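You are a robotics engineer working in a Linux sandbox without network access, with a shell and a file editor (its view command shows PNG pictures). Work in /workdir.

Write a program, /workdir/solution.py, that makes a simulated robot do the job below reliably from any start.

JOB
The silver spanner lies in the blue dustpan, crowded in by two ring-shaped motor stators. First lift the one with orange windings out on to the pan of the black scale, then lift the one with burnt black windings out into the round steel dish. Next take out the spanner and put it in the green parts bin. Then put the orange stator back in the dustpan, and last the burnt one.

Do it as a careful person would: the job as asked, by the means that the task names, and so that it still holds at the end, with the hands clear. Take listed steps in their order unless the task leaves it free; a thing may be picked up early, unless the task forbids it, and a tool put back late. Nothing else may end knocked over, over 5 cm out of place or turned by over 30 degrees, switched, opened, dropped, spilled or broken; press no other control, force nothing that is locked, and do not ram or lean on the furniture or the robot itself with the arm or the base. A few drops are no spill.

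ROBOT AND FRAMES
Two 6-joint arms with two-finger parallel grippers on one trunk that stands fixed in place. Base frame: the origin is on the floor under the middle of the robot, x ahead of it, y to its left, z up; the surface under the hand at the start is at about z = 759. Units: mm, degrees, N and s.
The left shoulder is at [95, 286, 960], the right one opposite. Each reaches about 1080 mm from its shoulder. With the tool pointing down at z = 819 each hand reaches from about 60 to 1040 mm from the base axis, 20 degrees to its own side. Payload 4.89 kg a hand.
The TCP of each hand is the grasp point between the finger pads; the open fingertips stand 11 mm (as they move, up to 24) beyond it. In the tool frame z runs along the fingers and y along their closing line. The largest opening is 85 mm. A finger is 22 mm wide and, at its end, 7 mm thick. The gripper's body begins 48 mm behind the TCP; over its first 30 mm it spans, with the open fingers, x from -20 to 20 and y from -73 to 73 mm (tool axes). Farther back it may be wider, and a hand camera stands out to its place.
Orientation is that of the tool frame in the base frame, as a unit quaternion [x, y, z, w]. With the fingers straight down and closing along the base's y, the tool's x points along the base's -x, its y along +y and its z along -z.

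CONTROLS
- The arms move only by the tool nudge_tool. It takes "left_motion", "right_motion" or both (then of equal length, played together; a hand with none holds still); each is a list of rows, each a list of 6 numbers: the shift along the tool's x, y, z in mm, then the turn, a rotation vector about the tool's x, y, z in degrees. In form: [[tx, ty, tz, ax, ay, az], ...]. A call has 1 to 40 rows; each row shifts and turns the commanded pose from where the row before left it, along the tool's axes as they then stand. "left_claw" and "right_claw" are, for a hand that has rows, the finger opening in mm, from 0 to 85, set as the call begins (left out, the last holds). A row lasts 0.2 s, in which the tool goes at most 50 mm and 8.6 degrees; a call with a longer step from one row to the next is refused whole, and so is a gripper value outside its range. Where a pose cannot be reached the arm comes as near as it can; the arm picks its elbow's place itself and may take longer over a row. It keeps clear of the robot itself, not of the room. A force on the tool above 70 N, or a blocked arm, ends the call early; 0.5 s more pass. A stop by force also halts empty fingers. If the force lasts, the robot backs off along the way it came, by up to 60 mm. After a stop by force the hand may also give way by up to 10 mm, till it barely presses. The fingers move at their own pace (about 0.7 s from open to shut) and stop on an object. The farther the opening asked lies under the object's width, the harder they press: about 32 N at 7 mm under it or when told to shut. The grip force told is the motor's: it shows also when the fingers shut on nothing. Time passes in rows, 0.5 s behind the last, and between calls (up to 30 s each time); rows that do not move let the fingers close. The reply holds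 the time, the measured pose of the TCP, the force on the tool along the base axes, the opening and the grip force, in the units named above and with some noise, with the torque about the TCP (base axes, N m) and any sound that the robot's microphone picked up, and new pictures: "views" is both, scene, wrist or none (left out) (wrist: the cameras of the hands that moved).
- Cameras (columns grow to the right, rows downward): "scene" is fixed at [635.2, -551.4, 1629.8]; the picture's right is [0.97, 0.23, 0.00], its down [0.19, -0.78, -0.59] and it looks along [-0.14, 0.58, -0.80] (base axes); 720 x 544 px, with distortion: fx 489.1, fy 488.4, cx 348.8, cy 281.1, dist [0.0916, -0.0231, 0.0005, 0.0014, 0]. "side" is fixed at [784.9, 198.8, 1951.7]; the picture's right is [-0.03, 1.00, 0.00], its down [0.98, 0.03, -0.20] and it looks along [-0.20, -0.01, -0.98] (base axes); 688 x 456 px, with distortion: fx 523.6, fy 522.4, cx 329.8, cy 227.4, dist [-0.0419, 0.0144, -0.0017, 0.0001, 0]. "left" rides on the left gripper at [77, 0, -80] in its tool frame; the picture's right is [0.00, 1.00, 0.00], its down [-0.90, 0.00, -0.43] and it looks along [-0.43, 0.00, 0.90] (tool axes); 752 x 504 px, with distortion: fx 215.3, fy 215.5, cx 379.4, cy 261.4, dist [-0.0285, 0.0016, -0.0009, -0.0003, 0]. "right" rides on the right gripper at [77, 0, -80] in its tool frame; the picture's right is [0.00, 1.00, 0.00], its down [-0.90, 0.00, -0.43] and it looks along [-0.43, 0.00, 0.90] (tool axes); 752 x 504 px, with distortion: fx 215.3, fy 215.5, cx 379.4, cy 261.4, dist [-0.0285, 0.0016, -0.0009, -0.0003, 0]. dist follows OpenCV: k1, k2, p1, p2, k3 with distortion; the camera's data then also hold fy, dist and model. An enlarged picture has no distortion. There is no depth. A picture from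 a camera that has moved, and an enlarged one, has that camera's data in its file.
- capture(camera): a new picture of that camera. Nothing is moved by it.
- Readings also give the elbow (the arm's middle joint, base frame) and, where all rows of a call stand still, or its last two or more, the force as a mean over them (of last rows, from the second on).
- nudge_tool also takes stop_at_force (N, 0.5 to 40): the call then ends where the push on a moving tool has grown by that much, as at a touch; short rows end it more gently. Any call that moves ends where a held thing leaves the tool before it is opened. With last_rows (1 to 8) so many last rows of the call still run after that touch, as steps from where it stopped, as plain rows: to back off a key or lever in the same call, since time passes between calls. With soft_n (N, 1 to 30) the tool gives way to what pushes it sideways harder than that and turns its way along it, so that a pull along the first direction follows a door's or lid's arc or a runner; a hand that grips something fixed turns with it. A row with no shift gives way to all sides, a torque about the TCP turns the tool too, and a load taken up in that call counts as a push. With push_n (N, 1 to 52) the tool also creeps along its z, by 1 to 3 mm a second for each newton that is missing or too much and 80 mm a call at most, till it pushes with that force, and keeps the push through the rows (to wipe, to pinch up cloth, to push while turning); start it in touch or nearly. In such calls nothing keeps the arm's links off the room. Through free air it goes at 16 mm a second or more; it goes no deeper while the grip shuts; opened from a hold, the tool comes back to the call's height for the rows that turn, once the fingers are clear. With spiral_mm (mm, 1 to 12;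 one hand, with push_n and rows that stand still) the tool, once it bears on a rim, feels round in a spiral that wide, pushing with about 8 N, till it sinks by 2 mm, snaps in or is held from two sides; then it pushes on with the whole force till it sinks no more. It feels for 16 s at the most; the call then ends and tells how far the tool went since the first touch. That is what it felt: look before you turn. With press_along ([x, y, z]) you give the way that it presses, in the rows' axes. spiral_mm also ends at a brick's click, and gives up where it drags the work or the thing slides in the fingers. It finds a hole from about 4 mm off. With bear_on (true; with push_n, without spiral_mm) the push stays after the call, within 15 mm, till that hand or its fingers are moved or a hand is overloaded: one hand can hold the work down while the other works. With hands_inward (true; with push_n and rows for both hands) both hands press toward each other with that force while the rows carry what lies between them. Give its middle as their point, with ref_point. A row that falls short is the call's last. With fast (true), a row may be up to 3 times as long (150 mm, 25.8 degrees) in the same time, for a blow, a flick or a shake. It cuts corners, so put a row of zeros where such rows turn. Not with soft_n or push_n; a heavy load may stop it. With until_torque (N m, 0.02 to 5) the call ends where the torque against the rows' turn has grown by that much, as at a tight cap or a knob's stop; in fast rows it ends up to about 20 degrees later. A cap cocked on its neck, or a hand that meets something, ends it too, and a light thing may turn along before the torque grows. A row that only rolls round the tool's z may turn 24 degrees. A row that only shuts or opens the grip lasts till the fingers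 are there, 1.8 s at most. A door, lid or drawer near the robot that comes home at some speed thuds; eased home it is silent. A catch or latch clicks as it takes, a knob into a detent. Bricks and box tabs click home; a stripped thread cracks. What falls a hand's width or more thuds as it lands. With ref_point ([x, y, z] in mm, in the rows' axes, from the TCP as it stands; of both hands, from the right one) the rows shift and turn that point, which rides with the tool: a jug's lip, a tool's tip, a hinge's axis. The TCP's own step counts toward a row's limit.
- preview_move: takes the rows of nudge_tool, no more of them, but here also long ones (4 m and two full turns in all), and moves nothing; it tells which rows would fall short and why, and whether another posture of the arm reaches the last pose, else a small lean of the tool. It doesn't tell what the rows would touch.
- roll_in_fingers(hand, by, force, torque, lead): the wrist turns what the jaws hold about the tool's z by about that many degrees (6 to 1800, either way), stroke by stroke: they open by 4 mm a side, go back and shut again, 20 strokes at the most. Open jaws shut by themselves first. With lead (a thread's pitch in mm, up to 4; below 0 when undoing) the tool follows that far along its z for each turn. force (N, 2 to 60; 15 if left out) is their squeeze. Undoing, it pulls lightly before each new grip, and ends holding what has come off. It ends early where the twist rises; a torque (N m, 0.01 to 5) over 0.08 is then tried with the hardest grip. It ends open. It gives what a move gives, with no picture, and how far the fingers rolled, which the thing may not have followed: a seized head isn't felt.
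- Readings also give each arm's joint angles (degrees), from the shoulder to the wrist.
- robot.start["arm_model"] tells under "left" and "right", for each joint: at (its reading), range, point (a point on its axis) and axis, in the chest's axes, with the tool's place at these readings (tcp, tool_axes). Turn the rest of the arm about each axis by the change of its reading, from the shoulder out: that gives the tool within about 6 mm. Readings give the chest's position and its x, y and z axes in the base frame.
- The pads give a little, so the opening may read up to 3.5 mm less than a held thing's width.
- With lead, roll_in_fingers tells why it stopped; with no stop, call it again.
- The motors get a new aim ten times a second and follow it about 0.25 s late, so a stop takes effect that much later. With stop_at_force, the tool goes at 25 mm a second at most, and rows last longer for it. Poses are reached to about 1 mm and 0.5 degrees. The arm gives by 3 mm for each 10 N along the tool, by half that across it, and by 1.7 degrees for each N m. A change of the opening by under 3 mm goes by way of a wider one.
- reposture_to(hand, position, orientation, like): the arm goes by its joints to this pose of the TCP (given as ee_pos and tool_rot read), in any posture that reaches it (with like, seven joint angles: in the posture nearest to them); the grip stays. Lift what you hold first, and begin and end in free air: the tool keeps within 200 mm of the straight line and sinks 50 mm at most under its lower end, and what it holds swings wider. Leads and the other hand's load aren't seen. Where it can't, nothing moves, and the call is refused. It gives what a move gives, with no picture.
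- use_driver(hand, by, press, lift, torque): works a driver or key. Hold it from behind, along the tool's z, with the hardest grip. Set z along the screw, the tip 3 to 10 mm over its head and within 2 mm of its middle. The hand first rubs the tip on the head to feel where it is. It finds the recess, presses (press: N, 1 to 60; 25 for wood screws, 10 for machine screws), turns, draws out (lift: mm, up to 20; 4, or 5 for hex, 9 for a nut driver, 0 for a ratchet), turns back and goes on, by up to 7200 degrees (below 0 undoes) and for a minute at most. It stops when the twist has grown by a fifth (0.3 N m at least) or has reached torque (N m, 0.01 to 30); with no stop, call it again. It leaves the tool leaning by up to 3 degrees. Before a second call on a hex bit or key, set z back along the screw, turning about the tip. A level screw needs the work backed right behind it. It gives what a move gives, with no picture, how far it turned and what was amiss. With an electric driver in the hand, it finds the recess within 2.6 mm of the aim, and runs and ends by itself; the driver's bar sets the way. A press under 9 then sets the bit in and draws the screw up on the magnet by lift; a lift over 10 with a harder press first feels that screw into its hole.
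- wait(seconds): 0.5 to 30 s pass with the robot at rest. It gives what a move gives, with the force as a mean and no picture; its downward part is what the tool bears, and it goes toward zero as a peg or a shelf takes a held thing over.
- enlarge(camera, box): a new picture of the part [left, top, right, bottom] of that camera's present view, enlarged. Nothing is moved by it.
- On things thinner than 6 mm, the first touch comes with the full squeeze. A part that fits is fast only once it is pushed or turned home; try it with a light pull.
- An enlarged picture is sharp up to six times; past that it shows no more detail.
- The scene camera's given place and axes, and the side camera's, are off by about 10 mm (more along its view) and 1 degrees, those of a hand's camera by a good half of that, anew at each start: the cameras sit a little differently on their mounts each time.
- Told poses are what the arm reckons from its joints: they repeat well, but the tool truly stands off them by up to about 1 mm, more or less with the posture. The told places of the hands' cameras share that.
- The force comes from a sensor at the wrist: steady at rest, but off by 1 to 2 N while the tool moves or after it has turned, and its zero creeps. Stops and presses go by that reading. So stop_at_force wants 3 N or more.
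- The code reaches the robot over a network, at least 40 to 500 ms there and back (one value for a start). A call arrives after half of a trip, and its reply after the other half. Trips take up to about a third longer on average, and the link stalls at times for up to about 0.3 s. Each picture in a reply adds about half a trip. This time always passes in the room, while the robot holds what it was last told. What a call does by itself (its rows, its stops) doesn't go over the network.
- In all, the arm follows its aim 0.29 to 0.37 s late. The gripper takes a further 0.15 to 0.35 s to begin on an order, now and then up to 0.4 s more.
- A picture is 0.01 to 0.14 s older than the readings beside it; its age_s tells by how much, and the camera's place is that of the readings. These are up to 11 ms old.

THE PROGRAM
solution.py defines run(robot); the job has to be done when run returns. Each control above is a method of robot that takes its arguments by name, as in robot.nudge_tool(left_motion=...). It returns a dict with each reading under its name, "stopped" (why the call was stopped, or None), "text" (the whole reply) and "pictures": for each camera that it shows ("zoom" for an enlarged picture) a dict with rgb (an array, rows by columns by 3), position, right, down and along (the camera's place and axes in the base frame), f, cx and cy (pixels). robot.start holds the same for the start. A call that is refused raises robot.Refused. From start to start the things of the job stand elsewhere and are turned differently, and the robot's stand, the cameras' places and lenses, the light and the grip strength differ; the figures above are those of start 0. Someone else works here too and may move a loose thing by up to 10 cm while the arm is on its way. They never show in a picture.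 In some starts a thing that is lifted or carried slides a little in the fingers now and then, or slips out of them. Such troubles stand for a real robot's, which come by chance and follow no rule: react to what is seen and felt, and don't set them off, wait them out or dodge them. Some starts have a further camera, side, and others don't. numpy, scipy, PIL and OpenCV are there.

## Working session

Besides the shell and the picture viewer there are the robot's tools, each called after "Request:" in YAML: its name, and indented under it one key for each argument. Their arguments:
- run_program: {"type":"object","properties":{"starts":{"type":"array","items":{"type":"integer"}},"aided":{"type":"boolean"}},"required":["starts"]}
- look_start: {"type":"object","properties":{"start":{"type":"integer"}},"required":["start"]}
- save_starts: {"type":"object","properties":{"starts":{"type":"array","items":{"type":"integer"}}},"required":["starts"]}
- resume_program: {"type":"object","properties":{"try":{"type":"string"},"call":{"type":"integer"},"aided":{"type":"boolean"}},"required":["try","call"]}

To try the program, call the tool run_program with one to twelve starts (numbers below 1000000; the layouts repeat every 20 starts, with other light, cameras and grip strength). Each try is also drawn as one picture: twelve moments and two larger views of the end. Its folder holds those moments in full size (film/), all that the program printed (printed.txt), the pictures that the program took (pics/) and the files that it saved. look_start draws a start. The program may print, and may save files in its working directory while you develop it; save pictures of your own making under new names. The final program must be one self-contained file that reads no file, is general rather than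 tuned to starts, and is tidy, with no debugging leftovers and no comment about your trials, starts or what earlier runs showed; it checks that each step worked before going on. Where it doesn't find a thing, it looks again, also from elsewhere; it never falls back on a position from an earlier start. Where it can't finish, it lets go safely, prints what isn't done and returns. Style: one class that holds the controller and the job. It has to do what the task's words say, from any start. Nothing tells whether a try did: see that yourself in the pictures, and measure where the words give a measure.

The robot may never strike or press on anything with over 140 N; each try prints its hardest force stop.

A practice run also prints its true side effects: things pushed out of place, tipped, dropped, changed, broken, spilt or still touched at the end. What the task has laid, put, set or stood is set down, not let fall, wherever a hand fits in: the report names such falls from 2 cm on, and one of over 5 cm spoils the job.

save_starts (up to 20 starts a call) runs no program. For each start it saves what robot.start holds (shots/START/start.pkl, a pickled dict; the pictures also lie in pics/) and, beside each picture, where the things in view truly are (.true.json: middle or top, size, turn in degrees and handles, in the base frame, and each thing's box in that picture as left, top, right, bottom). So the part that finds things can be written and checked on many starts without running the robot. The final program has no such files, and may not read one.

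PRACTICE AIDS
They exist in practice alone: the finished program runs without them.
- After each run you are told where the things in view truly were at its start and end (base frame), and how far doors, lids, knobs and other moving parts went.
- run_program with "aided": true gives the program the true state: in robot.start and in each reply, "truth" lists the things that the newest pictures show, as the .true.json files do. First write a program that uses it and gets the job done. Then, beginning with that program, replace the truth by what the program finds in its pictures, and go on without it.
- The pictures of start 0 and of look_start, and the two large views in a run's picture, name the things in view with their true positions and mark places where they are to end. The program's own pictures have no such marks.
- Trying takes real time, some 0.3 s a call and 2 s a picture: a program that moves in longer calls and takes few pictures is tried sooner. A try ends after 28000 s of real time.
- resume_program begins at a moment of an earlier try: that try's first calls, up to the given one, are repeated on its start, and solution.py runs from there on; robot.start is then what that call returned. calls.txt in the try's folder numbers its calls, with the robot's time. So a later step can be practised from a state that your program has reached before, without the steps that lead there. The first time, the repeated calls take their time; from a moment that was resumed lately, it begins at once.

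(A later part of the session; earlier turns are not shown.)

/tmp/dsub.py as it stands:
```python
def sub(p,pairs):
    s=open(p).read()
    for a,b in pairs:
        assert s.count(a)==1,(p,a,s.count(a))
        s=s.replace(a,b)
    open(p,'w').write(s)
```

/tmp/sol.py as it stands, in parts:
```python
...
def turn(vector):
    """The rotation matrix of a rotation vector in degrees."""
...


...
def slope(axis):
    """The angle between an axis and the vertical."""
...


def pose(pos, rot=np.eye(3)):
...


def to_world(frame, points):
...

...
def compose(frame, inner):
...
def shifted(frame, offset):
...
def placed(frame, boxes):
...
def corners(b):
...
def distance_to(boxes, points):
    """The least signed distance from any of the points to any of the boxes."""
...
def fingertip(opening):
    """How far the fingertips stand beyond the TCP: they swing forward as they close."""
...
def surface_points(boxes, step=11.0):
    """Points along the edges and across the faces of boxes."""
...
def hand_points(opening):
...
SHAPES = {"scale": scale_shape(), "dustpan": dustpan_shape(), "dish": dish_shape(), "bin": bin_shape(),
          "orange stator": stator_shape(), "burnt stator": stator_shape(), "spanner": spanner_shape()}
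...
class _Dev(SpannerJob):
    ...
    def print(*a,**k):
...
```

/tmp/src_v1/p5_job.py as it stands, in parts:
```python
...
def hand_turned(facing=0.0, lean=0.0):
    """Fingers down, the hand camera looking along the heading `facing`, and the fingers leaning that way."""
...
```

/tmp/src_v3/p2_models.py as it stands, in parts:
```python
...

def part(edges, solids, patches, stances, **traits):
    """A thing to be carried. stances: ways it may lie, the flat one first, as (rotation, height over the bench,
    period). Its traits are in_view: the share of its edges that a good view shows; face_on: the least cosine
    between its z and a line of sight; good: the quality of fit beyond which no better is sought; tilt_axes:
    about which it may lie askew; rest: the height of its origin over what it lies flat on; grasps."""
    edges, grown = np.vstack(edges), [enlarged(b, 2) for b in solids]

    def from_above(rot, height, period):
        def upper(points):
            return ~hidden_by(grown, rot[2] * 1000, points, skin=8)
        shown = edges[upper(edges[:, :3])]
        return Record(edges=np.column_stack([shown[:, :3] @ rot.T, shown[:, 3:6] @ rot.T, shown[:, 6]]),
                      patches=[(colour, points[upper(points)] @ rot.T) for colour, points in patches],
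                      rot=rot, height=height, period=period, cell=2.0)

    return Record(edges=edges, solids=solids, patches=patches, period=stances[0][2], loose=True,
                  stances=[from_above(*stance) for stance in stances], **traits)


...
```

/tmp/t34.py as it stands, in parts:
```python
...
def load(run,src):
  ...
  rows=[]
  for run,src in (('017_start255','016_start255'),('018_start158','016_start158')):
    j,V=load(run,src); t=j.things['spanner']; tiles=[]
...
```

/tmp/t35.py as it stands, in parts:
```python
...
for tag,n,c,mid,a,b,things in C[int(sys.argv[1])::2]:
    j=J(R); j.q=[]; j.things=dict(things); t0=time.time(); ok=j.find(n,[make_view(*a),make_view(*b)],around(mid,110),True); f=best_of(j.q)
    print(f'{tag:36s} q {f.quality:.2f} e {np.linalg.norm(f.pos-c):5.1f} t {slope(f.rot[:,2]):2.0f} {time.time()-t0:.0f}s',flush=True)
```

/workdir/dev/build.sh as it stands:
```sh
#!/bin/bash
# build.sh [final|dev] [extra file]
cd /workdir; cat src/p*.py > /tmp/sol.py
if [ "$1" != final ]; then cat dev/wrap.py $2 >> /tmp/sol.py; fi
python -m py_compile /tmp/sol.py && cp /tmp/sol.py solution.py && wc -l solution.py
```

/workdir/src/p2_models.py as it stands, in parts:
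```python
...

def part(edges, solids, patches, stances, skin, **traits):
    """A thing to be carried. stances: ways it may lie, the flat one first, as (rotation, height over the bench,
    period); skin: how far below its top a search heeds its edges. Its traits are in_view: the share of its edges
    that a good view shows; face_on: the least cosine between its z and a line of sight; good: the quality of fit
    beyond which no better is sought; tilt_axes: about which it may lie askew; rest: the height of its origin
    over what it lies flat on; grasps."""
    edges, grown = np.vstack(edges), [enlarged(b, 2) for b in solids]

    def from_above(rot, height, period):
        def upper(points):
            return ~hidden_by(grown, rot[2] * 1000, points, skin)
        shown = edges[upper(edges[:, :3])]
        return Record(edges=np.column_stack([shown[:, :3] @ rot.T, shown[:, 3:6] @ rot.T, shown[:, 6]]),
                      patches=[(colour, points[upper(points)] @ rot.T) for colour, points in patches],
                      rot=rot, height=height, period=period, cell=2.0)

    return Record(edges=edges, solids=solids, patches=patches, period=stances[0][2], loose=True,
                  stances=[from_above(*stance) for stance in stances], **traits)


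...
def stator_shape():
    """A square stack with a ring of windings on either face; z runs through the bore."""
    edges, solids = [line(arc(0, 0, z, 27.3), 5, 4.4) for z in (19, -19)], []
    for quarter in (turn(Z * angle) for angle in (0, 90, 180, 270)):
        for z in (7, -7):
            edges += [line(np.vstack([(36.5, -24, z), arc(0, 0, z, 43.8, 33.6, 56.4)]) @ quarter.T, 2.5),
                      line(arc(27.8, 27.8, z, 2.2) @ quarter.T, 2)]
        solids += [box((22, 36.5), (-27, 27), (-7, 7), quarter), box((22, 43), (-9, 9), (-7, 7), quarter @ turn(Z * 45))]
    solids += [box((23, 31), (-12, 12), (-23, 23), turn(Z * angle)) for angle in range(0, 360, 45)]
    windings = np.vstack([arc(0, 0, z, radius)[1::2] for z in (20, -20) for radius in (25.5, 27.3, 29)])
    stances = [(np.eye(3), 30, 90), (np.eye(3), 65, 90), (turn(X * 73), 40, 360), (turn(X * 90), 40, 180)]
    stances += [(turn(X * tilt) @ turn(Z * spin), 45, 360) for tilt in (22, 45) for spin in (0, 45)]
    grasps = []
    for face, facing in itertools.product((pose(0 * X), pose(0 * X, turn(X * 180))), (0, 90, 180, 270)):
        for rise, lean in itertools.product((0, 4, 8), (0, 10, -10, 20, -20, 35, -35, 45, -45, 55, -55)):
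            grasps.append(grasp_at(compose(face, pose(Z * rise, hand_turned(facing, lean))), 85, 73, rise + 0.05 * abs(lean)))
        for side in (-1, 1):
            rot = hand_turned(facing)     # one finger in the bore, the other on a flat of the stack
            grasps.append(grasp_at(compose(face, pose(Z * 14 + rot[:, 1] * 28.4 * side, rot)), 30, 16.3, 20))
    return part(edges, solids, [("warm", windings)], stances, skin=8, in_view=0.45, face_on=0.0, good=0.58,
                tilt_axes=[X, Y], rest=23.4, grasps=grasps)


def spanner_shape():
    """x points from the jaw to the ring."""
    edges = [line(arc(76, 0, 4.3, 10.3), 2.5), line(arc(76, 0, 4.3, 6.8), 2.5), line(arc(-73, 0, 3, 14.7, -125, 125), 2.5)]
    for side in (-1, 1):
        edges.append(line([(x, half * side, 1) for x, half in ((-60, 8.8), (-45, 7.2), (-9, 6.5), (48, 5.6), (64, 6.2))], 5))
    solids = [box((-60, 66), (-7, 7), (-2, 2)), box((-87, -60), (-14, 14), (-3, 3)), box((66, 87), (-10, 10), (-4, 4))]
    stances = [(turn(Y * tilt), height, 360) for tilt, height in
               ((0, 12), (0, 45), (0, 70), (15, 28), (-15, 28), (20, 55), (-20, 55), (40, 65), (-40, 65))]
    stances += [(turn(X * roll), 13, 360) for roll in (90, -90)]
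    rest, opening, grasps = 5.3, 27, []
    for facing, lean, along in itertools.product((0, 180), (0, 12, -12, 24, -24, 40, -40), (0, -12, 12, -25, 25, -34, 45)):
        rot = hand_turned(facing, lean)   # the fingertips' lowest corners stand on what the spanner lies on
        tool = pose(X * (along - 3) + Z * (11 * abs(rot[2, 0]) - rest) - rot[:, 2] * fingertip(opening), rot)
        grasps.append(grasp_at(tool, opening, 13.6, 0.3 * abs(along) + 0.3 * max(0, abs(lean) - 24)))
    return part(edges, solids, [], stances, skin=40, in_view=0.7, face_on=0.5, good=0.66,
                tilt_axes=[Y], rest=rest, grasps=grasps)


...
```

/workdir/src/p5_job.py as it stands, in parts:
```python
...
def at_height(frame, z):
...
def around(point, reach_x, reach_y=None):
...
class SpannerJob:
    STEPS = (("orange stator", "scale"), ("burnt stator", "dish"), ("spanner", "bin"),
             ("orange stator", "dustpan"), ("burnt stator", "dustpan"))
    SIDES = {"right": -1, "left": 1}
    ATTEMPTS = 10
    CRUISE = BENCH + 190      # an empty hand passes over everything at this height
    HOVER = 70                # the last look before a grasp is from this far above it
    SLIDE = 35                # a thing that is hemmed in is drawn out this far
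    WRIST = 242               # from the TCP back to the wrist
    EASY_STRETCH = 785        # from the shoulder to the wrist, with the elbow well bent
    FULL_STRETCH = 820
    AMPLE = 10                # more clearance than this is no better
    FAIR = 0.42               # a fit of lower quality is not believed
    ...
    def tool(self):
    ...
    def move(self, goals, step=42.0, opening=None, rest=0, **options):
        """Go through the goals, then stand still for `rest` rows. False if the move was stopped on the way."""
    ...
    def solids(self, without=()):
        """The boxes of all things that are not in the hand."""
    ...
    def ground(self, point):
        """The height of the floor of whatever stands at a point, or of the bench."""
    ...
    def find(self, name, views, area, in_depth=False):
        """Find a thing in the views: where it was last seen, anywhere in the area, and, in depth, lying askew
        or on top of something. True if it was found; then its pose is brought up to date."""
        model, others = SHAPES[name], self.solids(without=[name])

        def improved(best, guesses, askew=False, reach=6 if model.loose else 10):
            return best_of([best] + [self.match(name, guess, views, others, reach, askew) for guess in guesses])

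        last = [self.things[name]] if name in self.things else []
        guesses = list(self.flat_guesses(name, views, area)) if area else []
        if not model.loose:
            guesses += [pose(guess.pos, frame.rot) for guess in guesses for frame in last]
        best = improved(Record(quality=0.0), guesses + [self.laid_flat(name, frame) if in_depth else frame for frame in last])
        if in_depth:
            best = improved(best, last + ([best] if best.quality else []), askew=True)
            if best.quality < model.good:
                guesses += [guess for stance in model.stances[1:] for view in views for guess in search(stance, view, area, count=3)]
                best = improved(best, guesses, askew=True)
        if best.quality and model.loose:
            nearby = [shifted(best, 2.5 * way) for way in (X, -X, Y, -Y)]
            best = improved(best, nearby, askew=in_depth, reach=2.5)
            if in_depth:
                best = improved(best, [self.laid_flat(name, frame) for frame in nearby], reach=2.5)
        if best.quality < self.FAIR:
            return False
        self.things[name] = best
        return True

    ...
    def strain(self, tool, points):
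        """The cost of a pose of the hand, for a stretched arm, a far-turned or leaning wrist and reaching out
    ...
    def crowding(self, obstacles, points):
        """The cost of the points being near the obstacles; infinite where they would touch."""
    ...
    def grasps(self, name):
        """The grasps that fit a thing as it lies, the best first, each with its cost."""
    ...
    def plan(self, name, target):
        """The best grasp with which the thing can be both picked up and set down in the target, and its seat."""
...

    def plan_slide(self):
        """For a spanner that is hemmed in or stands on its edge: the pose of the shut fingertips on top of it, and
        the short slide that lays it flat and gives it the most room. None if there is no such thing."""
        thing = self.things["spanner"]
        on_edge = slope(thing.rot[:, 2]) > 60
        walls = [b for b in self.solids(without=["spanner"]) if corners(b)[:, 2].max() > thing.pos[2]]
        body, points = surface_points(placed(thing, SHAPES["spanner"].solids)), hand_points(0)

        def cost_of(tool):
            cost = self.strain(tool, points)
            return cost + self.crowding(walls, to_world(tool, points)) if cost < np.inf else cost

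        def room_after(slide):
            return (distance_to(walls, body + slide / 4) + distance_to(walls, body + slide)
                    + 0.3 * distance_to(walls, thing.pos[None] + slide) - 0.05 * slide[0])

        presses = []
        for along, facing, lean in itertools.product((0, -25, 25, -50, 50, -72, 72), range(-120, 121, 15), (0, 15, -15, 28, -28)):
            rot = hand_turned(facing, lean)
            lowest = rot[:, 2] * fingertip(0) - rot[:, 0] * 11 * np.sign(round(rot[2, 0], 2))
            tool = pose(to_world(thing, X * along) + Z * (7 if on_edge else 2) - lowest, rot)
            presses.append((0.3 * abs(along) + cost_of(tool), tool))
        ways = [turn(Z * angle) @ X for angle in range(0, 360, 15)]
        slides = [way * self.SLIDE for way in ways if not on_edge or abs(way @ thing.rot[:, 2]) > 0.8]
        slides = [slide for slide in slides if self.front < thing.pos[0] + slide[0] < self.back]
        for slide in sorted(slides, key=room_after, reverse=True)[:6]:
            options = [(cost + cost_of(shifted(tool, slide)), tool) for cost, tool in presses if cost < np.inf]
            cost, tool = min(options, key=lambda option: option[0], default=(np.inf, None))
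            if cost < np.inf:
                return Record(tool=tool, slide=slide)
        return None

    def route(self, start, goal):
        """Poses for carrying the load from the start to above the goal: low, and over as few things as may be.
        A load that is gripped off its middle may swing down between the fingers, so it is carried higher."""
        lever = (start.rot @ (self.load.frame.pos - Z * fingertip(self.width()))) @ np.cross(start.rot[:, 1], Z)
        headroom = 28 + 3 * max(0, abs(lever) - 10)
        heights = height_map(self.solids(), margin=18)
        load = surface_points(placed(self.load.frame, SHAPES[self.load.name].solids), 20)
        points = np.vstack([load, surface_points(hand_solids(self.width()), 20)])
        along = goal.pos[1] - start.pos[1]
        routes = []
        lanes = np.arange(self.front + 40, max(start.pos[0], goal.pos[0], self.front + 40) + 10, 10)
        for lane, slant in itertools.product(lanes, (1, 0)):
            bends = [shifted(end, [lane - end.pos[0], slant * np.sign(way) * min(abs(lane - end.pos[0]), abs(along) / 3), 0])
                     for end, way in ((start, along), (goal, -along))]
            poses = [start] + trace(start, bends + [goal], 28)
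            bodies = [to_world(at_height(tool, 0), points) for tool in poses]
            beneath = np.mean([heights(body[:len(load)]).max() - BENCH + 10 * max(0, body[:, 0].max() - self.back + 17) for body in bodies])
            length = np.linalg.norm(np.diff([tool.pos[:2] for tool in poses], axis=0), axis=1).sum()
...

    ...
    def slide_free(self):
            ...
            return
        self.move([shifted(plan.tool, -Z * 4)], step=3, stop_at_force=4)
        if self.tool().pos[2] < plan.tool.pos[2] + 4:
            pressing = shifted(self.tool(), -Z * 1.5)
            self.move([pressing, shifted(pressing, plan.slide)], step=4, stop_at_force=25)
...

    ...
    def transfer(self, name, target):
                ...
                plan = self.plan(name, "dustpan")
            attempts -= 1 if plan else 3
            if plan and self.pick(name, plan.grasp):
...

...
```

```bash
cd /workdir && python - <<'EOF'
import sys; sys.path.insert(0,'dev')
from dsub import sub
sub('src/p2_models.py',[
('''def part(edges, solids, patches, stances, skin, **traits):
    """A thing to be carried. stances: ways it may lie, the flat one first, as (rotation, height over the bench,
    period); skin: how far below its top a search heeds its edges. Its traits are in_view: the share of its edges
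    that a good view shows; face_on: the least cosine between its z and a line of sight; good: the quality of fit
    beyond which no better is sought; tilt_axes: about which it may lie askew; rest: the height of its origin
    over what it lies flat on; grasps."""
''','''def part(edges, solids, patches, stances, **traits):
    """A thing to be carried. stances: ways it may lie, the flat one first, as (rotation, height over the bench,
    period). Its traits are lookalikes: poses, from a flat one, that a search takes for it; in_view: the share of
    its edges that a good view shows; face_on: the least cosine between its z and a line of sight; good: the
    quality of fit beyond which no better is sought; tilt_axes: about which it may lie askew; rest: the height
    of its origin over what it lies flat on; grasps."""
'''),
('rot[2] * 1000, points, skin)','rot[2] * 1000, points, skin=8)'),
('stances, skin=8, in_view=0.45','stances, lookalikes=[], in_view=0.45'),
('''    stances += [(turn(X * roll), 13, 360) for roll in (90, -90)]
''','''    on_edge = [pose(Z * 7, turn(Z * end) @ turn(X * roll)) for end in (0, 180) for roll in (90, -90)]
'''),
('stances, skin=40, in_view=0.7','stances, lookalikes=on_edge, in_view=0.7'),
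])
sub('src/p5_job.py',[
('''            if best.quality < model.good:
                guesses += [guess for stance''','''            if best.quality < model.good or name in self.fallen:
                guesses += [compose(guess, other) for guess in guesses for other in model.lookalikes]
                guesses += [guess for stance'''),
])
EOF
dev/build.sh dev
cat > /tmp/t36.py <<'EOF'
import sys; sys.path.insert(0,'/tmp')
from t34 import *
j,V=load('017_start255','016_start255'); t=j.things.pop('spanner'); V=dict(V); j.fallen={'spanner'}
for a,b in((5,8),(11,14),(17,20),(23,26),(37,40)):
  for off in ([-30,25,0],[10,-20,0]):
    j.things.pop('spanner',None); ok=j.find('spanner',[V[a],V[b]],S.around(t.pos+off,110),True); f=j.things.get('spanner')
    print(a,ok,f and (round(f.quality,2),np.round(f.pos-t.pos),round(S.slope(f.rot[:,2]))),flush=True)
EOF
sed -i 's/j=J(R); j.q=\[\]; j.things=dict(things);/j=J(R); j.q=[]; j.fallen={n}; j.things=dict(things);/' /tmp/t35.py
export OMP_NUM_THREADS=1; python /tmp/t36.py;  (python /tmp/t35.py 0 > /tmp/a1.txt 2>&1 & python /tmp/t35.py 1 > /tmp/b1.txt 2>&1; wait); cat /tmp/a1.txt /tmp/b1.txt | sort > /tmp/after.txt; paste /tmp/before.txt <(cut -c37- /tmp/after.txt) | awk '{ if ($9>4 || $(NF-3)>4) print }'
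```

```text
1293 solution.py
5 True (0.46, array([-6., 12.,  7.]), 7)
5 True (0.46, array([-10.,  18.,  17.]), 23)
11 False None
11 False None
17 False None
17 True (0.42, array([ 5.,  1., -9.]), 0)
23 True (0.66, array([-11.,   2.,   5.]), 90)
23 True (0.68, array([ 3.,  1., -4.]), 90)
37 True (0.72, array([ 2.,  1., -4.]), 90)
37 True (0.72, array([ 3.,  1., -4.]), 90)
010_120 98 burnt  z796 t73           q 0.31 e  18.3 t  0 8s	 q 0.31 e  18.3 t  0 11s
012_150 111 spanne z794 t23          q 0.76 e   6.1 t 25 11s	 q 0.76 e   6.1 t 25 10s
012_156 131 spanne z834 t53          q 0.60 e  64.0 t  9 10s	 q 0.68 e   3.1 t 51 13s
012_158 123 spanne z829 t55          q 0.59 e  10.7 t 45 10s	 q 0.60 e  10.0 t 45 13s
015_151 113 spanne z791 t20          q 0.74 e  27.9 t  0 1s	 q 0.81 e   2.3 t 19 13s
015_151 159 spanne z791 t19          q 0.71 e  28.5 t  0 1s	 q 0.82 e   2.3 t 18 14s
015_151 178 spanne z789 t17          q 0.77 e  26.3 t  0 1s	 q 0.82 e   2.5 t 16 15s
```

```bash
cd /workdir && python - <<'EOF'
import sys; sys.path.insert(0,'dev')
from dsub import sub
sub('src/p5_job.py',[
('''        self.move([shifted(plan.tool, -Z * 4)], step=3, stop_at_force=4)
        if self.tool().pos[2] < plan.tool.pos[2] + 4:
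''','''        self.move([shifted(plan.tool, -Z * 8)], step=3, stop_at_force=4)
        if self.tool().pos[2] < plan.tool.pos[2] + 8:
''')])
EOF
(cat dev/res_sp.py; echo "_RES_LOG='/workdir/runs/016_start255/log.pkl'; _RES_CALL=131") > /tmp/res.py; dev/build.sh dev /tmp/res.py
```

```text
1319 solution.py
```

Request:
resume_program:
  try: "016_start255"
  call: 130
  aided: true

```text
start 255: the program ran to its end; ended at 1073 s after 151 calls; force stops 0; side effects: none; picture: runs/019_start255/film.png
truly, at the start (base frame, mm): rewound stator middle [752.0, 83.0, 786.0], turned -90.0 degrees; scrap scale pan top [690.0, -217.0, 777.0], turned -90.0 degrees; burnt stator middle [652.0, 83.0, 786.0], turned -90.0 degrees; dish top [702.0, 343.0, 773.0], turned -90.0 degrees; spanner middle [702.0, 73.0, 768.0], turned -90.0 degrees; box for tested parts middle [665.0, 623.0, 821.0], turned -18.0 degrees; dustpan top [702.0, 83.0, 764.0], turned -90.0 degrees; scrap scale tare button middle [586.0, -272.0, 778.0], slid to -0.0 (shut 0.0, open 2.0); steel parts dish middle [702.0, 343.0, 780.0], turned -90.0 degrees; scrap scale middle [672.0, -217.0, 768.0], turned -90.0 degrees
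truly, at the end (base frame, mm): rewound stator middle [691.0, -214.0, 800.0], turned -89.0 degrees; scrap scale pan top [690.0, -217.0, 777.0], turned -90.0 degrees; burnt stator middle [700.0, 343.0, 796.0], turned -15.0 degrees; dish top [702.0, 343.0, 773.0], turned -90.0 degrees; spanner middle [676.0, 58.0, 768.0], turned -88.0 degrees; box for tested parts middle [665.0, 623.0, 821.0], turned -18.0 degrees; dustpan top [696.0, 73.0, 764.0], turned -90.0 degrees
truly, parts that move: scrap scale tare button slides from 0 (shut) to 2 (open) mm: -0 at the start, -0 to -0 on the way, -0 at the end; left front guard clip turns from 0 (shut) to 90 (open) degrees: 90 at the start, 90 to 90 on the way, 90 at the end
No hand fits round the spanner as it lies and takes it to the bin.
No hand fits round the spanner as it lies and takes it to the dustpan.
No hand fits round the spanner as it lies and takes it to the bin.
No hand fits round the spanner as it lies and takes it to the dustpan.
No hand fits round the spanner as it lies and takes it to the bin.
No hand fits round the spanner as it lies and takes it to the dustpan.
No hand fits round the spanner as it lies and takes it to the bin.
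No hand fits round the spanner as it lies and takes it to the dustpan.
result False
```

```bash
cd /workdir && grep -vE "find (scale|dish|orange|burnt|dustpan|bin).* OK" runs/019_start255/dev.txt | cut -c1-175 | grep -E "plan|EVENT|PRINT|find|stop_at|claw': 0" | sed -n '10,50p'; cat dev/inj_drop.py; dev/build.sh dev dev/inj_drop.py
```

```text
[  9  313.5] find spanner n2 deep OK q 0.46 rival 0.43 tried 107 err [-5.9 12.2  8.6] yaw 175.2 tilt 7 BAD 8.6s
[  9  313.5] find spanner n2 deep OK q 0.51 rival 0.38 tried 107 err [ -37.2 -198.7   -8.5] yaw -90.5 tilt 90 BAD 18.4s
[ 16  353.6] find spanner n2 deep MISS q 0.34 rival 0.31 tried 107 err [-112.5 -279.1   61.3] yaw 177.4 tilt 41 11.5s
[ 16  353.6] find spanner n2 deep OK q 0.45 rival 0.42 tried 107 err [ 1.6  8.5 -8.7] yaw 0.5 tilt 0 BAD 24.4s
[ 23  397.1] find spanner n2 deep MISS q 0.40 rival 0.38 tried 107 err [-1.7 23.  -8.7] yaw -1.0 tilt 0 9.8s
[ 23  397.1] find spanner n2 deep MISS q 0.37 rival 0.35 tried 107 err [-0.8 -2.1 -8.7] yaw -178.2 tilt 0 20.6s
[ 29  435.1] find spanner n2 deep OK q 0.42 rival 0.41 tried 107 err [ 3.4  1.4 -8.7] yaw 1.2 tilt 0 BAD 12.2s
[ 29  435.1] find spanner n2 deep MISS q 0.32 rival 0.31 tried 107 err [-6.4 -7.3  6.2] yaw -1.3 tilt 4 20.0s
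[ 35  475.2] find spanner n2 deep OK q 0.44 rival 0.39 tried 107 err [ 5.2  3.3 -8.7] yaw 1.1 tilt 0 BAD 12.3s
[ 35  475.2] find spanner n2 deep MISS q 0.35 rival 0.31 tried 107 err [ 5.2  2.5 -2.2] yaw -2.0 tilt 18 18.9s
[ 41  514.0] find spanner n2 deep OK q 0.67 rival 0.67 tried 107 err [ 3.3  1.2 -4.9] yaw 2.2 tilt 90 BAD 8.6s
[ 42  528.4] PRINT No hand fits round the spanner as it lies and takes it to the bin.
[ 44  531.8] PRINT No hand fits round the spanner as it lies and takes it to the dustpan.
[ 46  542.5]  move l 20 {'left_claw': 0.0} [702.7, 69.9, 841.5] w 0.0 F [1.0, -0.5, -0.4] 
[ 47  546.3]  move l 16 {'stop_at_force': 4} [703.4, 69.5, 805.6] w 0.0 F [-0.4, 0.3, 1.5] stopped in row 14 (left hand): the force on the tool changed by as much as 
[ 48  549.4] EVENT moved spanner [699.  70. 776.] -> [696.  67. 776.] -88.0 90
[ 48  549.4] EVENT moved dustpan [702. 121. 791.] -> [700. 117. 791.] -90.0 0
[ 48  549.4]  move l 10 {'stop_at_force': 25} [671.9, 52.2, 804.0] w 0.0 F [0.2, 0.5, -0.3] 
[ 55  557.9] find spanner n2 deep OK q 0.44 rival 0.38 tried 107 err [-2.8 20.9 -8.7] yaw -0.3 tilt 0 BAD 10.4s
[ 55  557.9] find spanner n2 deep OK q 0.46 rival 0.38 tried 107 err [-2.5 20.6 -8.7] yaw 0.2 tilt 0 BAD 20.6s
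[ 61  595.9] find spanner n2 deep OK q 0.44 rival 0.38 tried 107 err [112.8 -47.1  18.2] yaw 176.3 tilt 3 BAD 8.9s
[ 61  595.9] find spanner n2 deep MISS q 0.37 rival 0.31 tried 107 err [116.  -59.7   2.6] yaw -15.1 tilt 90 18.7s
[ 67  633.8] find spanner n2 deep MISS q 0.41 rival 0.36 tried 107 err [ 4.8  7.  -8.7] yaw 0.2 tilt 0 10.1s
[ 67  633.8] find spanner n2 deep MISS q 0.37 rival 0.29 tried 107 err [ -3.8 134.8  58. ] yaw -5.1 tilt 1 18.1s
[ 73  671.5] find spanner n2 deep OK q 0.74 rival 0.67 tried 107 err [ 2.5  0.4 -4.7] yaw 1.9 tilt 90 12.6s
[ 74  689.7] PRINT No hand fits round the spanner as it lies and takes it to the bin.
[ 76  693.0] PRINT No hand fits round the spanner as it lies and takes it to the dustpan.
[ 78  703.7]  move l 20 {'left_claw': 0.0} [698.0, 67.0, 843.7] w 0.0 F [-0.3, -0.1, -0.1] 
[ 79  707.7]  move l 17 {'stop_at_force': 4} [698.0, 66.6, 805.5] w 0.0 F [0.5, 0.4, 0.8] stopped in row 15 (left hand): the force on the tool changed by as much as 
[ 80  710.7] EVENT moved spanner [696.  67. 776.] -> [693.  64. 776.] -88.0 90
[ 80  710.7]  move l 10 {'stop_at_force': 25} [667.5, 49.2, 803.6] w 0.0 F [0.2, -0.6, -0.1] 
[ 87  718.2] find spanner n2 deep OK q 0.44 rival 0.41 tried 107 err [-2.3 21.4 -8.7] yaw -0.6 tilt 0 BAD 10.4s
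[ 87  718.2] find spanner n2 deep OK q 0.44 rival 0.37 tried 107 err [-2.5 16.6 -8.7] yaw -0.0 tilt 0 BAD 23.1s
[ 93  757.5] find spanner n2 deep MISS q 0.39 rival 0.37 tried 107 err [ 4.3  6.8 -4.9] yaw -0.7 tilt 13 12.4s
[ 93  757.5] find spanner n2 deep MISS q 0.36 rival 0.32 tried 107 err [116.6 -50.    3.4] yaw 165.5 tilt 90 22.7s
[ 99  797.9] find spanner n2 deep MISS q 0.41 rival 0.37 tried 107 err [ 4.8  4.  -8.7] yaw 0.5 tilt 0 13.5s
[ 99  797.9] find spanner n2 deep MISS q 0.40 rival 0.31 tried 107 err [ -2.2 149.   57.2] yaw -5.3 tilt 4 23.5s
[105  837.4] find spanner n2 deep OK q 0.71 rival 0.57 tried 107 err [ 0.6 -0.2 -2.4] yaw 2.0 tilt 90 12.6s
[106  855.6] PRINT No hand fits round the spanner as it lies and takes it to the bin.
[108  858.9] PRINT No hand fits round the spanner as it lies and takes it to the dustpan.
[110  870.2]  move l 20 {'left_claw': 0.0} [694.7, 63.2, 846.8] w 0.0 F [-0.4, 0.2, 0.5] 

def _setup(spy,job):
    rng=np.random.default_rng(int(spy.start['pictures']['scene']['rgb'].astype(np.int64).sum())%100000)
    st=Record(armed=False,seen=set())
    carry=job.carry; transfer=job.transfer
    def t(name,target): st.key=(name,target); return transfer(name,target)
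    def c(goal):
        st.armed=st.key not in st.seen and rng.random()<0.7; st.seen.add(st.key); return carry(goal)
    job.carry=c; job.transfer=t
    def hook(s,n,k):
        if n=='nudge_tool' and st.armed:
            st.armed=False; h=job.hand; rows=k[h+'_motion']; cut=int(rng.integers(2,len(rows)-2))
            s.raw(n,{h+'_motion':rows[:cut]})
            s.say('INJECT drop',job.load.name,cut,'of',len(rows))
            w=job.load.grasp.width
            s.raw(n,{h+'_motion':[[0.]*6]*2,h+'_claw':min(85,w+12)})
            o=dict(s.raw(n,{h+'_motion':rows[cut:cut+1]+[[0.]*6]*2,h+'_claw':0 if w<50 else 85})); o['stopped']='stopped: the held thing left the tool'
            return o
    spy.hook=hook
1312 solution.py
```

```bash
cd /workdir && python - <<'EOF'
import sys; sys.path.insert(0,'dev')
from dsub import sub
p='src/p5_job.py'; s=open(p).read()
a=s.index('    def plan_slide(self):'); b=s.index('    def route(self')
s=s[:a]+'''    def plan_slide(self):
        """A short stroke of the shut fingertips: on top of a spanner that is hemmed in, to where it has the most
        room, or across one that stands on its edge, to tip it over. None if no stroke fits."""
        thing = self.things["spanner"]
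        on_edge = slope(thing.rot[:, 2]) > 60
        walls = [b for b in self.solids(without=["spanner"]) if corners(b)[:, 2].max() > thing.pos[2]]
        body, points = surface_points(placed(thing, SHAPES["spanner"].solids)), hand_points(0)

        def cost_of(tool):
            cost = self.strain(tool, points)
            return cost + self.crowding(walls, to_world(tool, points)) if cost < np.inf else cost

        def room_after(slide):
            return (distance_to(walls, body + slide / 4) + distance_to(walls, body + slide)
                    + 0.3 * distance_to(walls, thing.pos[None] + slide) - 0.05 * slide[0])

        top = at_height(thing, self.ground(thing.pos) + 15) if on_edge else shifted(thing, Z * 2)
        touches = []
        for along, facing, lean in itertools.product((0, -25, 25, -50, 50, -72, 72), range(-120, 121, 15), (0, 15, -15, 28, -28)):
            rot = hand_turned(facing, lean)
            lowest = rot[:, 2] * fingertip(0) - rot[:, 0] * 11 * np.sign(round(rot[2, 0], 2))
            tool = pose(to_world(top, X * along) - lowest, rot)
            touches.append((0.3 * abs(along) + cost_of(tool), tool))
        ways = [turn(Z * angle) @ X for angle in range(0, 360, 15)]
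        slides = [way * self.SLIDE for way in ways if not on_edge or abs(way @ thing.rot[:, 2]) > 0.95]
        slides = [slide for slide in slides if self.front < thing.pos[0] + slide[0] < self.back]
        for slide in sorted(slides, key=room_after, reverse=True)[:6]:
            starts = [(cost, shifted(tool, -0.7 * slide * on_edge)) for cost, tool in touches if cost < np.inf]
            options = [(cost + cost_of(tool) + cost_of(shifted(tool, slide)), tool) for cost, tool in starts]
            cost, tool = min(options, key=lambda option: option[0], default=(np.inf, None))
            if cost < np.inf:
                return Record(tool=tool, slide=slide, depth=0 if on_edge else 4)
        return None

'''+s[b:]
open(p,'w').write(s)
sub(p,[
('''        self.move([shifted(plan.tool, -Z * 8)], step=3, stop_at_force=4)
        if self.tool().pos[2] < plan.tool.pos[2] + 8:
''','''        self.move([shifted(plan.tool, -Z * plan.depth)], step=3, stop_at_force=4)
        if self.tool().pos[2] < plan.tool.pos[2] + 4:
'''),
('ATTEMPTS = 10','ATTEMPTS = 12'),
('attempts -= 1 if plan else 3','attempts -= 1 if plan else 2'),
])
EOF
(cat dev/res_sp.py; echo "_RES_LOG='/workdir/runs/016_start255/log.pkl'; _RES_CALL=131") > /tmp/res.py; dev/build.sh dev /tmp/res.py
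```

```text
1321 solution.py
```

Request:
resume_program:
  try: "016_start255"
  call: 130
  aided: true

```text
start 255: the program ran to its end; ended at 585 s after 67 calls; force stops 0; side effects: none; picture: runs/020_start255/film.png
truly, at the start (base frame, mm): rewound stator middle [752.0, 83.0, 786.0], turned -90.0 degrees; scrap scale pan top [690.0, -217.0, 777.0], turned -90.0 degrees; burnt stator middle [652.0, 83.0, 786.0], turned -90.0 degrees; dish top [702.0, 343.0, 773.0], turned -90.0 degrees; spanner middle [702.0, 73.0, 768.0], turned -90.0 degrees; box for tested parts middle [665.0, 623.0, 821.0], turned -18.0 degrees; dustpan top [702.0, 83.0, 764.0], turned -90.0 degrees; scrap scale tare button middle [586.0, -272.0, 778.0], slid to -0.0 (shut 0.0, open 2.0); steel parts dish middle [702.0, 343.0, 780.0], turned -90.0 degrees; scrap scale middle [672.0, -217.0, 768.0], turned -90.0 degrees
truly, at the end (base frame, mm): rewound stator middle [691.0, -214.0, 800.0], turned -89.0 degrees; scrap scale pan top [690.0, -217.0, 777.0], turned -90.0 degrees; burnt stator middle [700.0, 343.0, 796.0], turned -15.0 degrees; dish top [702.0, 343.0, 773.0], turned -90.0 degrees; spanner middle [663.0, 625.0, 767.0], turned -109.0 degrees; box for tested parts middle [665.0, 623.0, 821.0], turned -18.0 degrees; dustpan top [702.0, 83.0, 764.0], turned -90.0 degrees
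truly, parts that move: scrap scale tare button slides from 0 (shut) to 2 (open) mm: -0 at the start, -0 to -0 on the way, -0 at the end; left front guard clip turns from 0 (shut) to 90 (open) degrees: 90 at the start, 90 to 90 on the way, 90 at the end
No hand fits round the spanner as it lies and takes it to the bin.
No hand fits round the spanner as it lies and takes it to the dustpan.
result True
```

```bash
cd /workdir && d=$(ls -d runs/*_start255 | tail -1); echo $d; grep -vE "find (scale|dish|orange|burnt|dustpan|bin).* OK" $d/dev.txt | cut -c1-175 | grep -E "plan|EVENT|PRINT|find.*OK|stop_at|claw': 0" | sed -n '10,50p'
```

```text
runs/020_start255
[  9  313.7] find spanner n2 deep OK q 0.47 rival 0.43 tried 107 err [-9.9 18.3 16.2] yaw 167.3 tilt 23 BAD 11.3s
[  9  313.7] find spanner n2 deep OK q 0.45 rival 0.37 tried 107 err [-31.7 143.8  59.6] yaw 162.6 tilt 27 BAD 23.6s
[ 15  350.8] find spanner n2 deep OK q 0.48 rival 0.46 tried 107 err [-15.6 130.6  49.1] yaw 24.5 tilt 44 BAD 11.3s
[ 33  468.5] find spanner n2 deep OK q 0.68 rival 0.58 tried 107 err [ 3.3  1.3 -4.7] yaw 2.2 tilt 90 13.8s
[ 34  487.8] PRINT No hand fits round the spanner as it lies and takes it to the bin.
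[ 36  491.1] PRINT No hand fits round the spanner as it lies and takes it to the dustpan.
[ 38  504.2]  move l 20 {'left_claw': 0.0} [723.8, 74.8, 841.9] w 0.0 F [1.0, -0.5, -0.3] 
[ 39  508.0]  move l 14 {'stop_at_force': 4} [727.5, 76.5, 800.9] w 0.0 F [-0.1, 0.0, 0.1] 
[ 40  511.1] EVENT moved spanner [699.  69. 776.] -> [678.  69. 768.] -84.0 179
[ 40  511.1]  move l 10 {'stop_at_force': 25} [692.5, 67.8, 799.6] w 0.0 F [-0.2, -0.4, 0.1] 
[ 47  519.6] find spanner n2 deep OK q 0.83 rival 0.62 tried 107 err [-0.   0.5 -0.7] yaw 0.7 tilt 0 10.9s
[ 48  519.6] plan spanner bin left grasp [-3. -0. 18.] 27 facing 97 slope 0 -> seat [665. 625. 786.] facing 72 cost 4.8 2.6s
[ 51  540.6] find spanner n1  OK q 0.76 rival 0.00 tried 5 err [-2.1 -0.9 -0.7] yaw 0.1 tilt 0 0.1s
[ 53  549.3]  move l 22 {'stop_at_force': 4} [676.3, 64.9, 786.2] w 27.2 F [-0.3, 0.0, 0.8] stopped in row 21 (left hand): the force on the tool changed by as much as 
[ 55  552.6]  move l 3 {'left_claw': 0.0} [676.1, 64.9, 787.2] w 13.6 F [-0.6, 0.3, -0.4] 
[ 59  567.1]  move l 17 {'stop_at_force': 4} [662.3, 621.6, 786.8] w 13.6 F [0.3, -0.4, 1.1] stopped in row 15 (left hand): the force on the tool changed by as much as 
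[ 67  579.5] find spanner n2 deep OK q 0.79 rival 0.44 tried 19 err [-1.2  0.9  0.3] yaw -0.6 tilt 0 1.0s
[ 67  579.5] PRINT result True
```

```bash
cd /workdir && dev/build.sh dev dev/inj_drop.py && rm -rf /tmp/src_v4 && cp -r src /tmp/src_v4
```

```text
1314 solution.py
```

Request:
run_program:
  starts: [300,301,305,308,310,314]
  aided: true

```text
start 300: the program ran to its end; ended at 453 s after 225 calls; force stops 0; side effects: burnt stator was dropped, not set down; burnt stator was let fall 5 cm into its place; picture: runs/021_start300/film.png
truly, at the start (base frame, mm): rewound stator middle [702.0, 34.0, 786.0], turned -90.0 degrees; scrap scale pan top [640.0, -266.0, 777.0], turned -90.0 degrees; burnt stator middle [602.0, 34.0, 786.0], turned -90.0 degrees; dish top [652.0, 294.0, 773.0], turned -90.0 degrees; spanner middle [652.0, 24.0, 768.0], turned -90.0 degrees; box for tested parts middle [658.0, 620.0, 821.0], turned -135.0 degrees; dustpan top [652.0, 34.0, 764.0], turned -90.0 degrees; steel parts dish middle [652.0, 294.0, 780.0], turned -90.0 degrees; scrap scale tare button middle [536.0, -321.0, 778.0], slid to -0.0 (shut 0.0, open 2.0)
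truly, at the end (base frame, mm): rewound stator middle [702.0, 35.0, 786.0], turned -90.0 degrees; scrap scale pan top [640.0, -266.0, 777.0], turned -90.0 degrees; burnt stator middle [603.0, 26.0, 786.0], turned -1.0 degrees; dish top [650.0, 298.0, 773.0], turned -84.0 degrees; spanner middle [662.0, 620.0, 767.0], turned -44.0 degrees; box for tested parts middle [658.0, 620.0, 821.0], turned -135.0 degrees; dustpan top [652.0, 32.0, 764.0], turned -90.0 degrees; scrap scale tare button middle [536.0, -321.0, 778.0], slid to -0.0 (shut 0.0, open 2.0)
truly, parts that move: scrap scale tare button slides from 0 (shut) to 2 (open) mm: -0 at the start, -0 to -0 on the way, -0 at the end; left front guard clip turns from 0 (shut) to 90 (open) degrees: 90 at the start, 90 to 90 on the way, 90 at the end; meter switch turns from 0 (shut) to 90 (open) degrees: 0 at the start, 0 to 0 on the way, 0 at the end; press ram slides from 0 (shut) to 44 (open) mm: -0 at the start, -0 to -0 on the way, -0 at the end
Done: the orange stator to the scale.
The burnt stator is not in the fingers.
Done: the burnt stator to the dish.
Done: the spanner to the bin.
The orange stator is not in the fingers.
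Done: the orange stator to the dustpan.
The burnt stator is not in the fingers.
Done: the burnt stator to the dustpan.

start 301: the program ran to its end; ended at 290 s after 142 calls; force stops 0; side effects: burnt stator was dropped, not set down; burnt stator was let fall 5 cm into its place; picture: runs/021_start301/film.png
truly, at the start (base frame, mm): rewound stator middle [702.0, -46.0, 786.0], turned -90.0 degrees; scrap scale pan top [640.0, -346.0, 777.0], turned -90.0 degrees; burnt stator middle [602.0, -46.0, 786.0], turned -90.0 degrees; dish top [652.0, 214.0, 773.0], turned -90.0 degrees; spanner middle [652.0, -56.0, 768.0], turned -90.0 degrees; box for tested parts middle [612.0, 573.0, 821.0], turned -169.0 degrees; dustpan top [652.0, -46.0, 764.0], turned -90.0 degrees; scrap scale middle [622.0, -346.0, 768.0], turned -90.0 degrees; scrap scale tare button middle [536.0, -401.0, 778.0], slid to -0.0 (shut 0.0, open 2.0); dustpan middle [652.0, -8.0, 791.0], turned -90.0 degrees; steel parts dish middle [652.0, 214.0, 780.0], turned -90.0 degrees
truly, at the end (base frame, mm): rewound stator middle [641.0, -347.0, 800.0], turned -91.0 degrees; scrap scale pan top [640.0, -346.0, 777.0], turned -90.0 degrees; burnt stator middle [637.0, 226.0, 810.0], turned -34.0 degrees; dish top [651.0, 217.0, 773.0], turned -85.0 degrees; spanner middle [652.0, -58.0, 768.0], turned -90.0 degrees; box for tested parts middle [612.0, 573.0, 821.0], turned -169.0 degrees; dustpan top [652.0, -48.0, 764.0], turned -90.0 degrees; scrap scale tare button middle [536.0, -401.0, 778.0], slid to -0.0 (shut 0.0, open 2.0); scrap scale middle [622.0, -346.0, 768.0], turned -90.0 degrees
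truly, parts that move: scrap scale tare button slides from 0 (shut) to 2 (open) mm: -0 at the start, -0 to -0 on the way, -0 at the end; meter switch turns from 0 (shut) to 90 (open) degrees: 0 at the start, 0 to 0 on the way, 0 at the end; left front guard clip turns from 0 (shut) to 90 (open) degrees: 90 at the start, 90 to 90 on the way, 90 at the end
Done: the orange stator to the scale.
The burnt stator is not in the fingers.
No hand fits round the burnt stator as it lies and takes it to the dish.
No hand fits round the burnt stator as it lies and takes it to the dustpan.
No hand fits round the burnt stator as it lies and takes it to the dish.
No hand fits round the burnt stator as it lies and takes it to the dustpan.
No hand fits round the burnt stator as it lies and takes it to the dish.
No hand fits round the burnt stator as it lies and takes it to the dustpan.
No hand fits round the burnt stator as it lies and takes it to the dish.
No hand fits round the burnt stator as it lies and takes it to the dustpan.
No hand fits round the burnt stator as it lies and takes it to the dish.
No hand fits round the burnt stator as it lies and takes it to the dustpan.
No hand fits round the burnt stator as it lies and takes it to the dish.
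No hand fits round the burnt stator as it lies and takes it to the dustpan.
Not done: the burnt stator to the dish.
Not done: the spanner to the bin.
Not done: the orange stator to the dustpan.
Not done: the burnt stator to the dustpan.

start 305: the program ran to its end; ended at 398 s after 209 calls; force stops 0; side effects: none; picture: runs/021_start305/film.png
truly, at the start (base frame, mm): rewound stator middle [702.0, 142.0, 786.0], turned -90.0 degrees; scrap scale pan top [640.0, -158.0, 777.0], turned -90.0 degrees; burnt stator middle [602.0, 142.0, 786.0], turned -90.0 degrees; dish top [652.0, 402.0, 773.0], turned -90.0 degrees; spanner middle [652.0, 132.0, 768.0], turned -90.0 degrees; box for tested parts middle [685.0, 732.0, 821.0], turned 11.0 degrees; dustpan top [652.0, 142.0, 764.0], turned -90.0 degrees; steel parts dish middle [652.0, 402.0, 780.0], turned -90.0 degrees; scrap scale middle [622.0, -158.0, 768.0], turned -90.0 degrees; scrap scale tare button middle [536.0, -213.0, 778.0], slid to -0.0 (shut 0.0, open 2.0); dustpan middle [652.0, 180.0, 791.0], turned -90.0 degrees
truly, at the end (base frame, mm): rewound stator middle [702.0, 143.0, 786.0], turned -90.0 degrees; scrap scale pan top [640.0, -158.0, 777.0], turned -90.0 degrees; burnt stator middle [605.0, 142.0, 786.0], turned 90.0 degrees; dish top [652.0, 402.0, 773.0], turned -90.0 degrees; spanner middle [688.0, 733.0, 767.0], turned -78.0 degrees; box for tested parts middle [685.0, 732.0, 821.0], turned 11.0 degrees; dustpan top [652.0, 142.0, 764.0], turned -90.0 degrees; steel parts dish middle [652.0, 402.0, 780.0], turned -90.0 degrees
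truly, parts that move: scrap scale tare button slides from 0 (shut) to 2 (open) mm: -0 at the start, -0 to -0 on the way, -0 at the end; left front guard clip turns from 0 (shut) to 90 (open) degrees: 90 at the start, 90 to 90 on the way, 90 at the end; press ram slides from 0 (shut) to 44 (open) mm: -0 at the start, -0 to -0 on the way, -0 at the end
Done: the orange stator to the scale.
Done: the burnt stator to the dish.
The spanner is not in the fingers.
Done: the spanner to the bin.
The orange stator is not in the fingers.
Done: the orange stator to the dustpan.
Done: the burnt stator to the dustpan.

start 308: the program ran to its end; ended at 463 s after 246 calls; force stops 0; side effects: none; picture: runs/021_start308/film.png
truly, at the start (base frame, mm): rewound stator middle [752.0, 111.0, 786.0], turned -90.0 degrees; scrap scale pan top [690.0, -189.0, 777.0], turned -90.0 degrees; burnt stator middle [652.0, 111.0, 786.0], turned -90.0 degrees; dish top [702.0, 371.0, 773.0], turned -90.0 degrees; spanner middle [702.0, 101.0, 768.0], turned -90.0 degrees; box for tested parts middle [747.0, 643.0, 821.0], turned 128.0 degrees; dustpan top [702.0, 111.0, 764.0], turned -90.0 degrees; steel parts dish middle [702.0, 371.0, 780.0], turned -90.0 degrees
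truly, at the end (base frame, mm): rewound stator middle [752.0, 111.0, 786.0], turned -90.0 degrees; scrap scale pan top [690.0, -189.0, 777.0], turned -90.0 degrees; burnt stator middle [651.0, 110.0, 786.0], turned -91.0 degrees; dish top [702.0, 371.0, 773.0], turned -90.0 degrees; spanner middle [742.0, 640.0, 767.0], turned -142.0 degrees; box for tested parts middle [747.0, 643.0, 821.0], turned 128.0 degrees; dustpan top [702.0, 109.0, 764.0], turned -90.0 degrees
truly, parts that move: left front guard clip turns from 0 (shut) to 90 (open) degrees: 90 at the start, 90 to 90 on the way, 90 at the end; scrap scale tare button slides from 0 (shut) to 2 (open) mm: -0 at the start, -0 to -0 on the way, -0 at the end; press ram slides from 0 (shut) to 44 (open) mm: -0 at the start, -0 to -0 on the way, -0 at the end
The orange stator is not in the fingers.
Done: the orange stator to the scale.
The burnt stator is not in the fingers.
Done: the burnt stator to the dish.
Done: the spanner to the bin.
The orange stator is not in the fingers.
Done: the orange stator to the dustpan.
The burnt stator is not in the fingers.
Done: the burnt stator to the dustpan.

start 310: the program ran to its end; ended at 1077 s after 497 calls; force stops 0; side effects: burnt stator was dropped, not set down; burnt stator was let fall 7 cm into its place; picture: runs/021_start310/film.png
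truly, at the start (base frame, mm): rewound stator middle [752.0, 44.0, 786.0], turned -90.0 degrees; scrap scale pan top [690.0, -256.0, 777.0], turned -90.0 degrees; burnt stator middle [652.0, 44.0, 786.0], turned -90.0 degrees; dish top [702.0, 304.0, 773.0], turned -90.0 degrees; spanner middle [702.0, 34.0, 768.0], turned -90.0 degrees; box for tested parts middle [720.0, 605.0, 821.0], turned 68.0 degrees; dustpan top [702.0, 44.0, 764.0], turned -90.0 degrees; steel parts dish middle [702.0, 304.0, 780.0], turned -90.0 degrees; scrap scale tare button middle [586.0, -311.0, 778.0], slid to -0.0 (shut 0.0, open 2.0); scrap scale middle [672.0, -256.0, 768.0], turned -90.0 degrees; dustpan middle [702.0, 81.0, 791.0], turned -90.0 degrees
truly, at the end (base frame, mm): rewound stator middle [755.0, 42.0, 786.0], turned -89.0 degrees; scrap scale pan top [690.0, -256.0, 777.0], turned -90.0 degrees; burnt stator middle [594.0, 237.0, 782.0], turned 2.0 degrees; dish top [702.0, 304.0, 773.0], turned -90.0 degrees; spanner middle [700.0, 547.0, 767.0], turned -21.0 degrees; box for tested parts middle [702.0, 545.0, 821.0], turned 69.0 degrees; dustpan top [703.0, 41.0, 764.0], turned -89.0 degrees; scrap scale tare button middle [586.0, -311.0, 778.0], slid to -0.0 (shut 0.0, open 2.0)
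truly, parts that move: scrap scale tare button slides from 0 (shut) to 2 (open) mm: -0 at the start, -0 to -0 on the way, -0 at the end; left front guard clip turns from 0 (shut) to 90 (open) degrees: 90 at the start, 90 to 90 on the way, 90 at the end; meter switch turns from 0 (shut) to 90 (open) degrees: 0 at the start, 0 to 0 on the way, 0 at the end; press ram slides from 0 (shut) to 44 (open) mm: -0 at the start, -0 to -0 on the way, -0 at the end
The orange stator is not in the fingers.
Done: the orange stator to the scale.
The burnt stator is not in the fingers.
Done: the burnt stator to the dish.
The spanner is not in the fingers.
Done: the spanner to the bin.
Done: the orange stator to the dustpan.
The burnt stator is not in the fingers.
The dustpan is no longer seen where it was.
The dustpan is no longer seen where it was.
The dustpan is no longer seen where it was.
The dustpan is no longer seen where it was.
The dustpan is no longer seen where it was.
The dustpan is no longer seen where it was.
The dustpan is no longer seen where it was.
The dustpan is no longer seen where it was.
The dustpan is no longer seen where it was.
The dustpan is no longer seen where it was.
The dustpan is no longer seen where it was.
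The burnt stator met something on its way down.
Not done: the burnt stator to the dustpan.

start 314: the program ran to its end; ended at 414 s after 230 calls; force stops 0; side effects: burnt stator was dropped, not set down; burnt stator was let fall 8 cm into its place; picture: runs/021_start314/film.png
truly, at the start (base frame, mm): rewound stator middle [672.0, -130.0, 786.0], turned -90.0 degrees; scrap scale pan top [610.0, -430.0, 777.0], turned -90.0 degrees; burnt stator middle [572.0, -130.0, 786.0], turned -90.0 degrees; dish top [622.0, 130.0, 773.0], turned -90.0 degrees; spanner middle [622.0, -140.0, 768.0], turned -90.0 degrees; box for tested parts middle [588.0, 388.0, 821.0], turned -127.0 degrees; dustpan top [622.0, -130.0, 764.0], turned -90.0 degrees; scrap scale middle [592.0, -430.0, 768.0], turned -90.0 degrees; dustpan middle [622.0, -92.0, 791.0], turned -90.0 degrees; scrap scale tare button middle [506.0, -485.0, 778.0], slid to -0.0 (shut 0.0, open 2.0)
truly, at the end (base frame, mm): rewound stator middle [674.0, -129.0, 786.0], turned -90.0 degrees; scrap scale pan top [610.0, -430.0, 777.0], turned -90.0 degrees; burnt stator middle [574.0, -128.0, 786.0], turned -90.0 degrees; dish top [622.0, 130.0, 773.0], turned -90.0 degrees; spanner middle [591.0, 390.0, 767.0], turned -37.0 degrees; box for tested parts middle [588.0, 388.0, 821.0], turned -127.0 degrees; dustpan top [622.0, -130.0, 764.0], turned -90.0 degrees; scrap scale tare button middle [506.0, -485.0, 778.0], slid to -0.0 (shut 0.0, open 2.0); scrap scale middle [592.0, -430.0, 768.0], turned -90.0 degrees
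truly, parts that move: scrap scale tare button slides from 0 (shut) to 2 (open) mm: -0 at the start, -0 to -0 on the way, -0 at the end; left front guard clip turns from 0 (shut) to 90 (open) degrees: 90 at the start, 90 to 90 on the way, 90 at the end; meter switch turns from 0 (shut) to 90 (open) degrees: 0 at the start, 0 to 0 on the way, 0 at the end
Done: the orange stator to the scale.
The burnt stator is not in the fingers.
Done: the burnt stator to the dish.
The spanner is not in the fingers.
Done: the spanner to the bin.
The orange stator is not in the fingers.
Done: the orange stator to the dustpan.
Done: the burnt stator to the dustpan.
```

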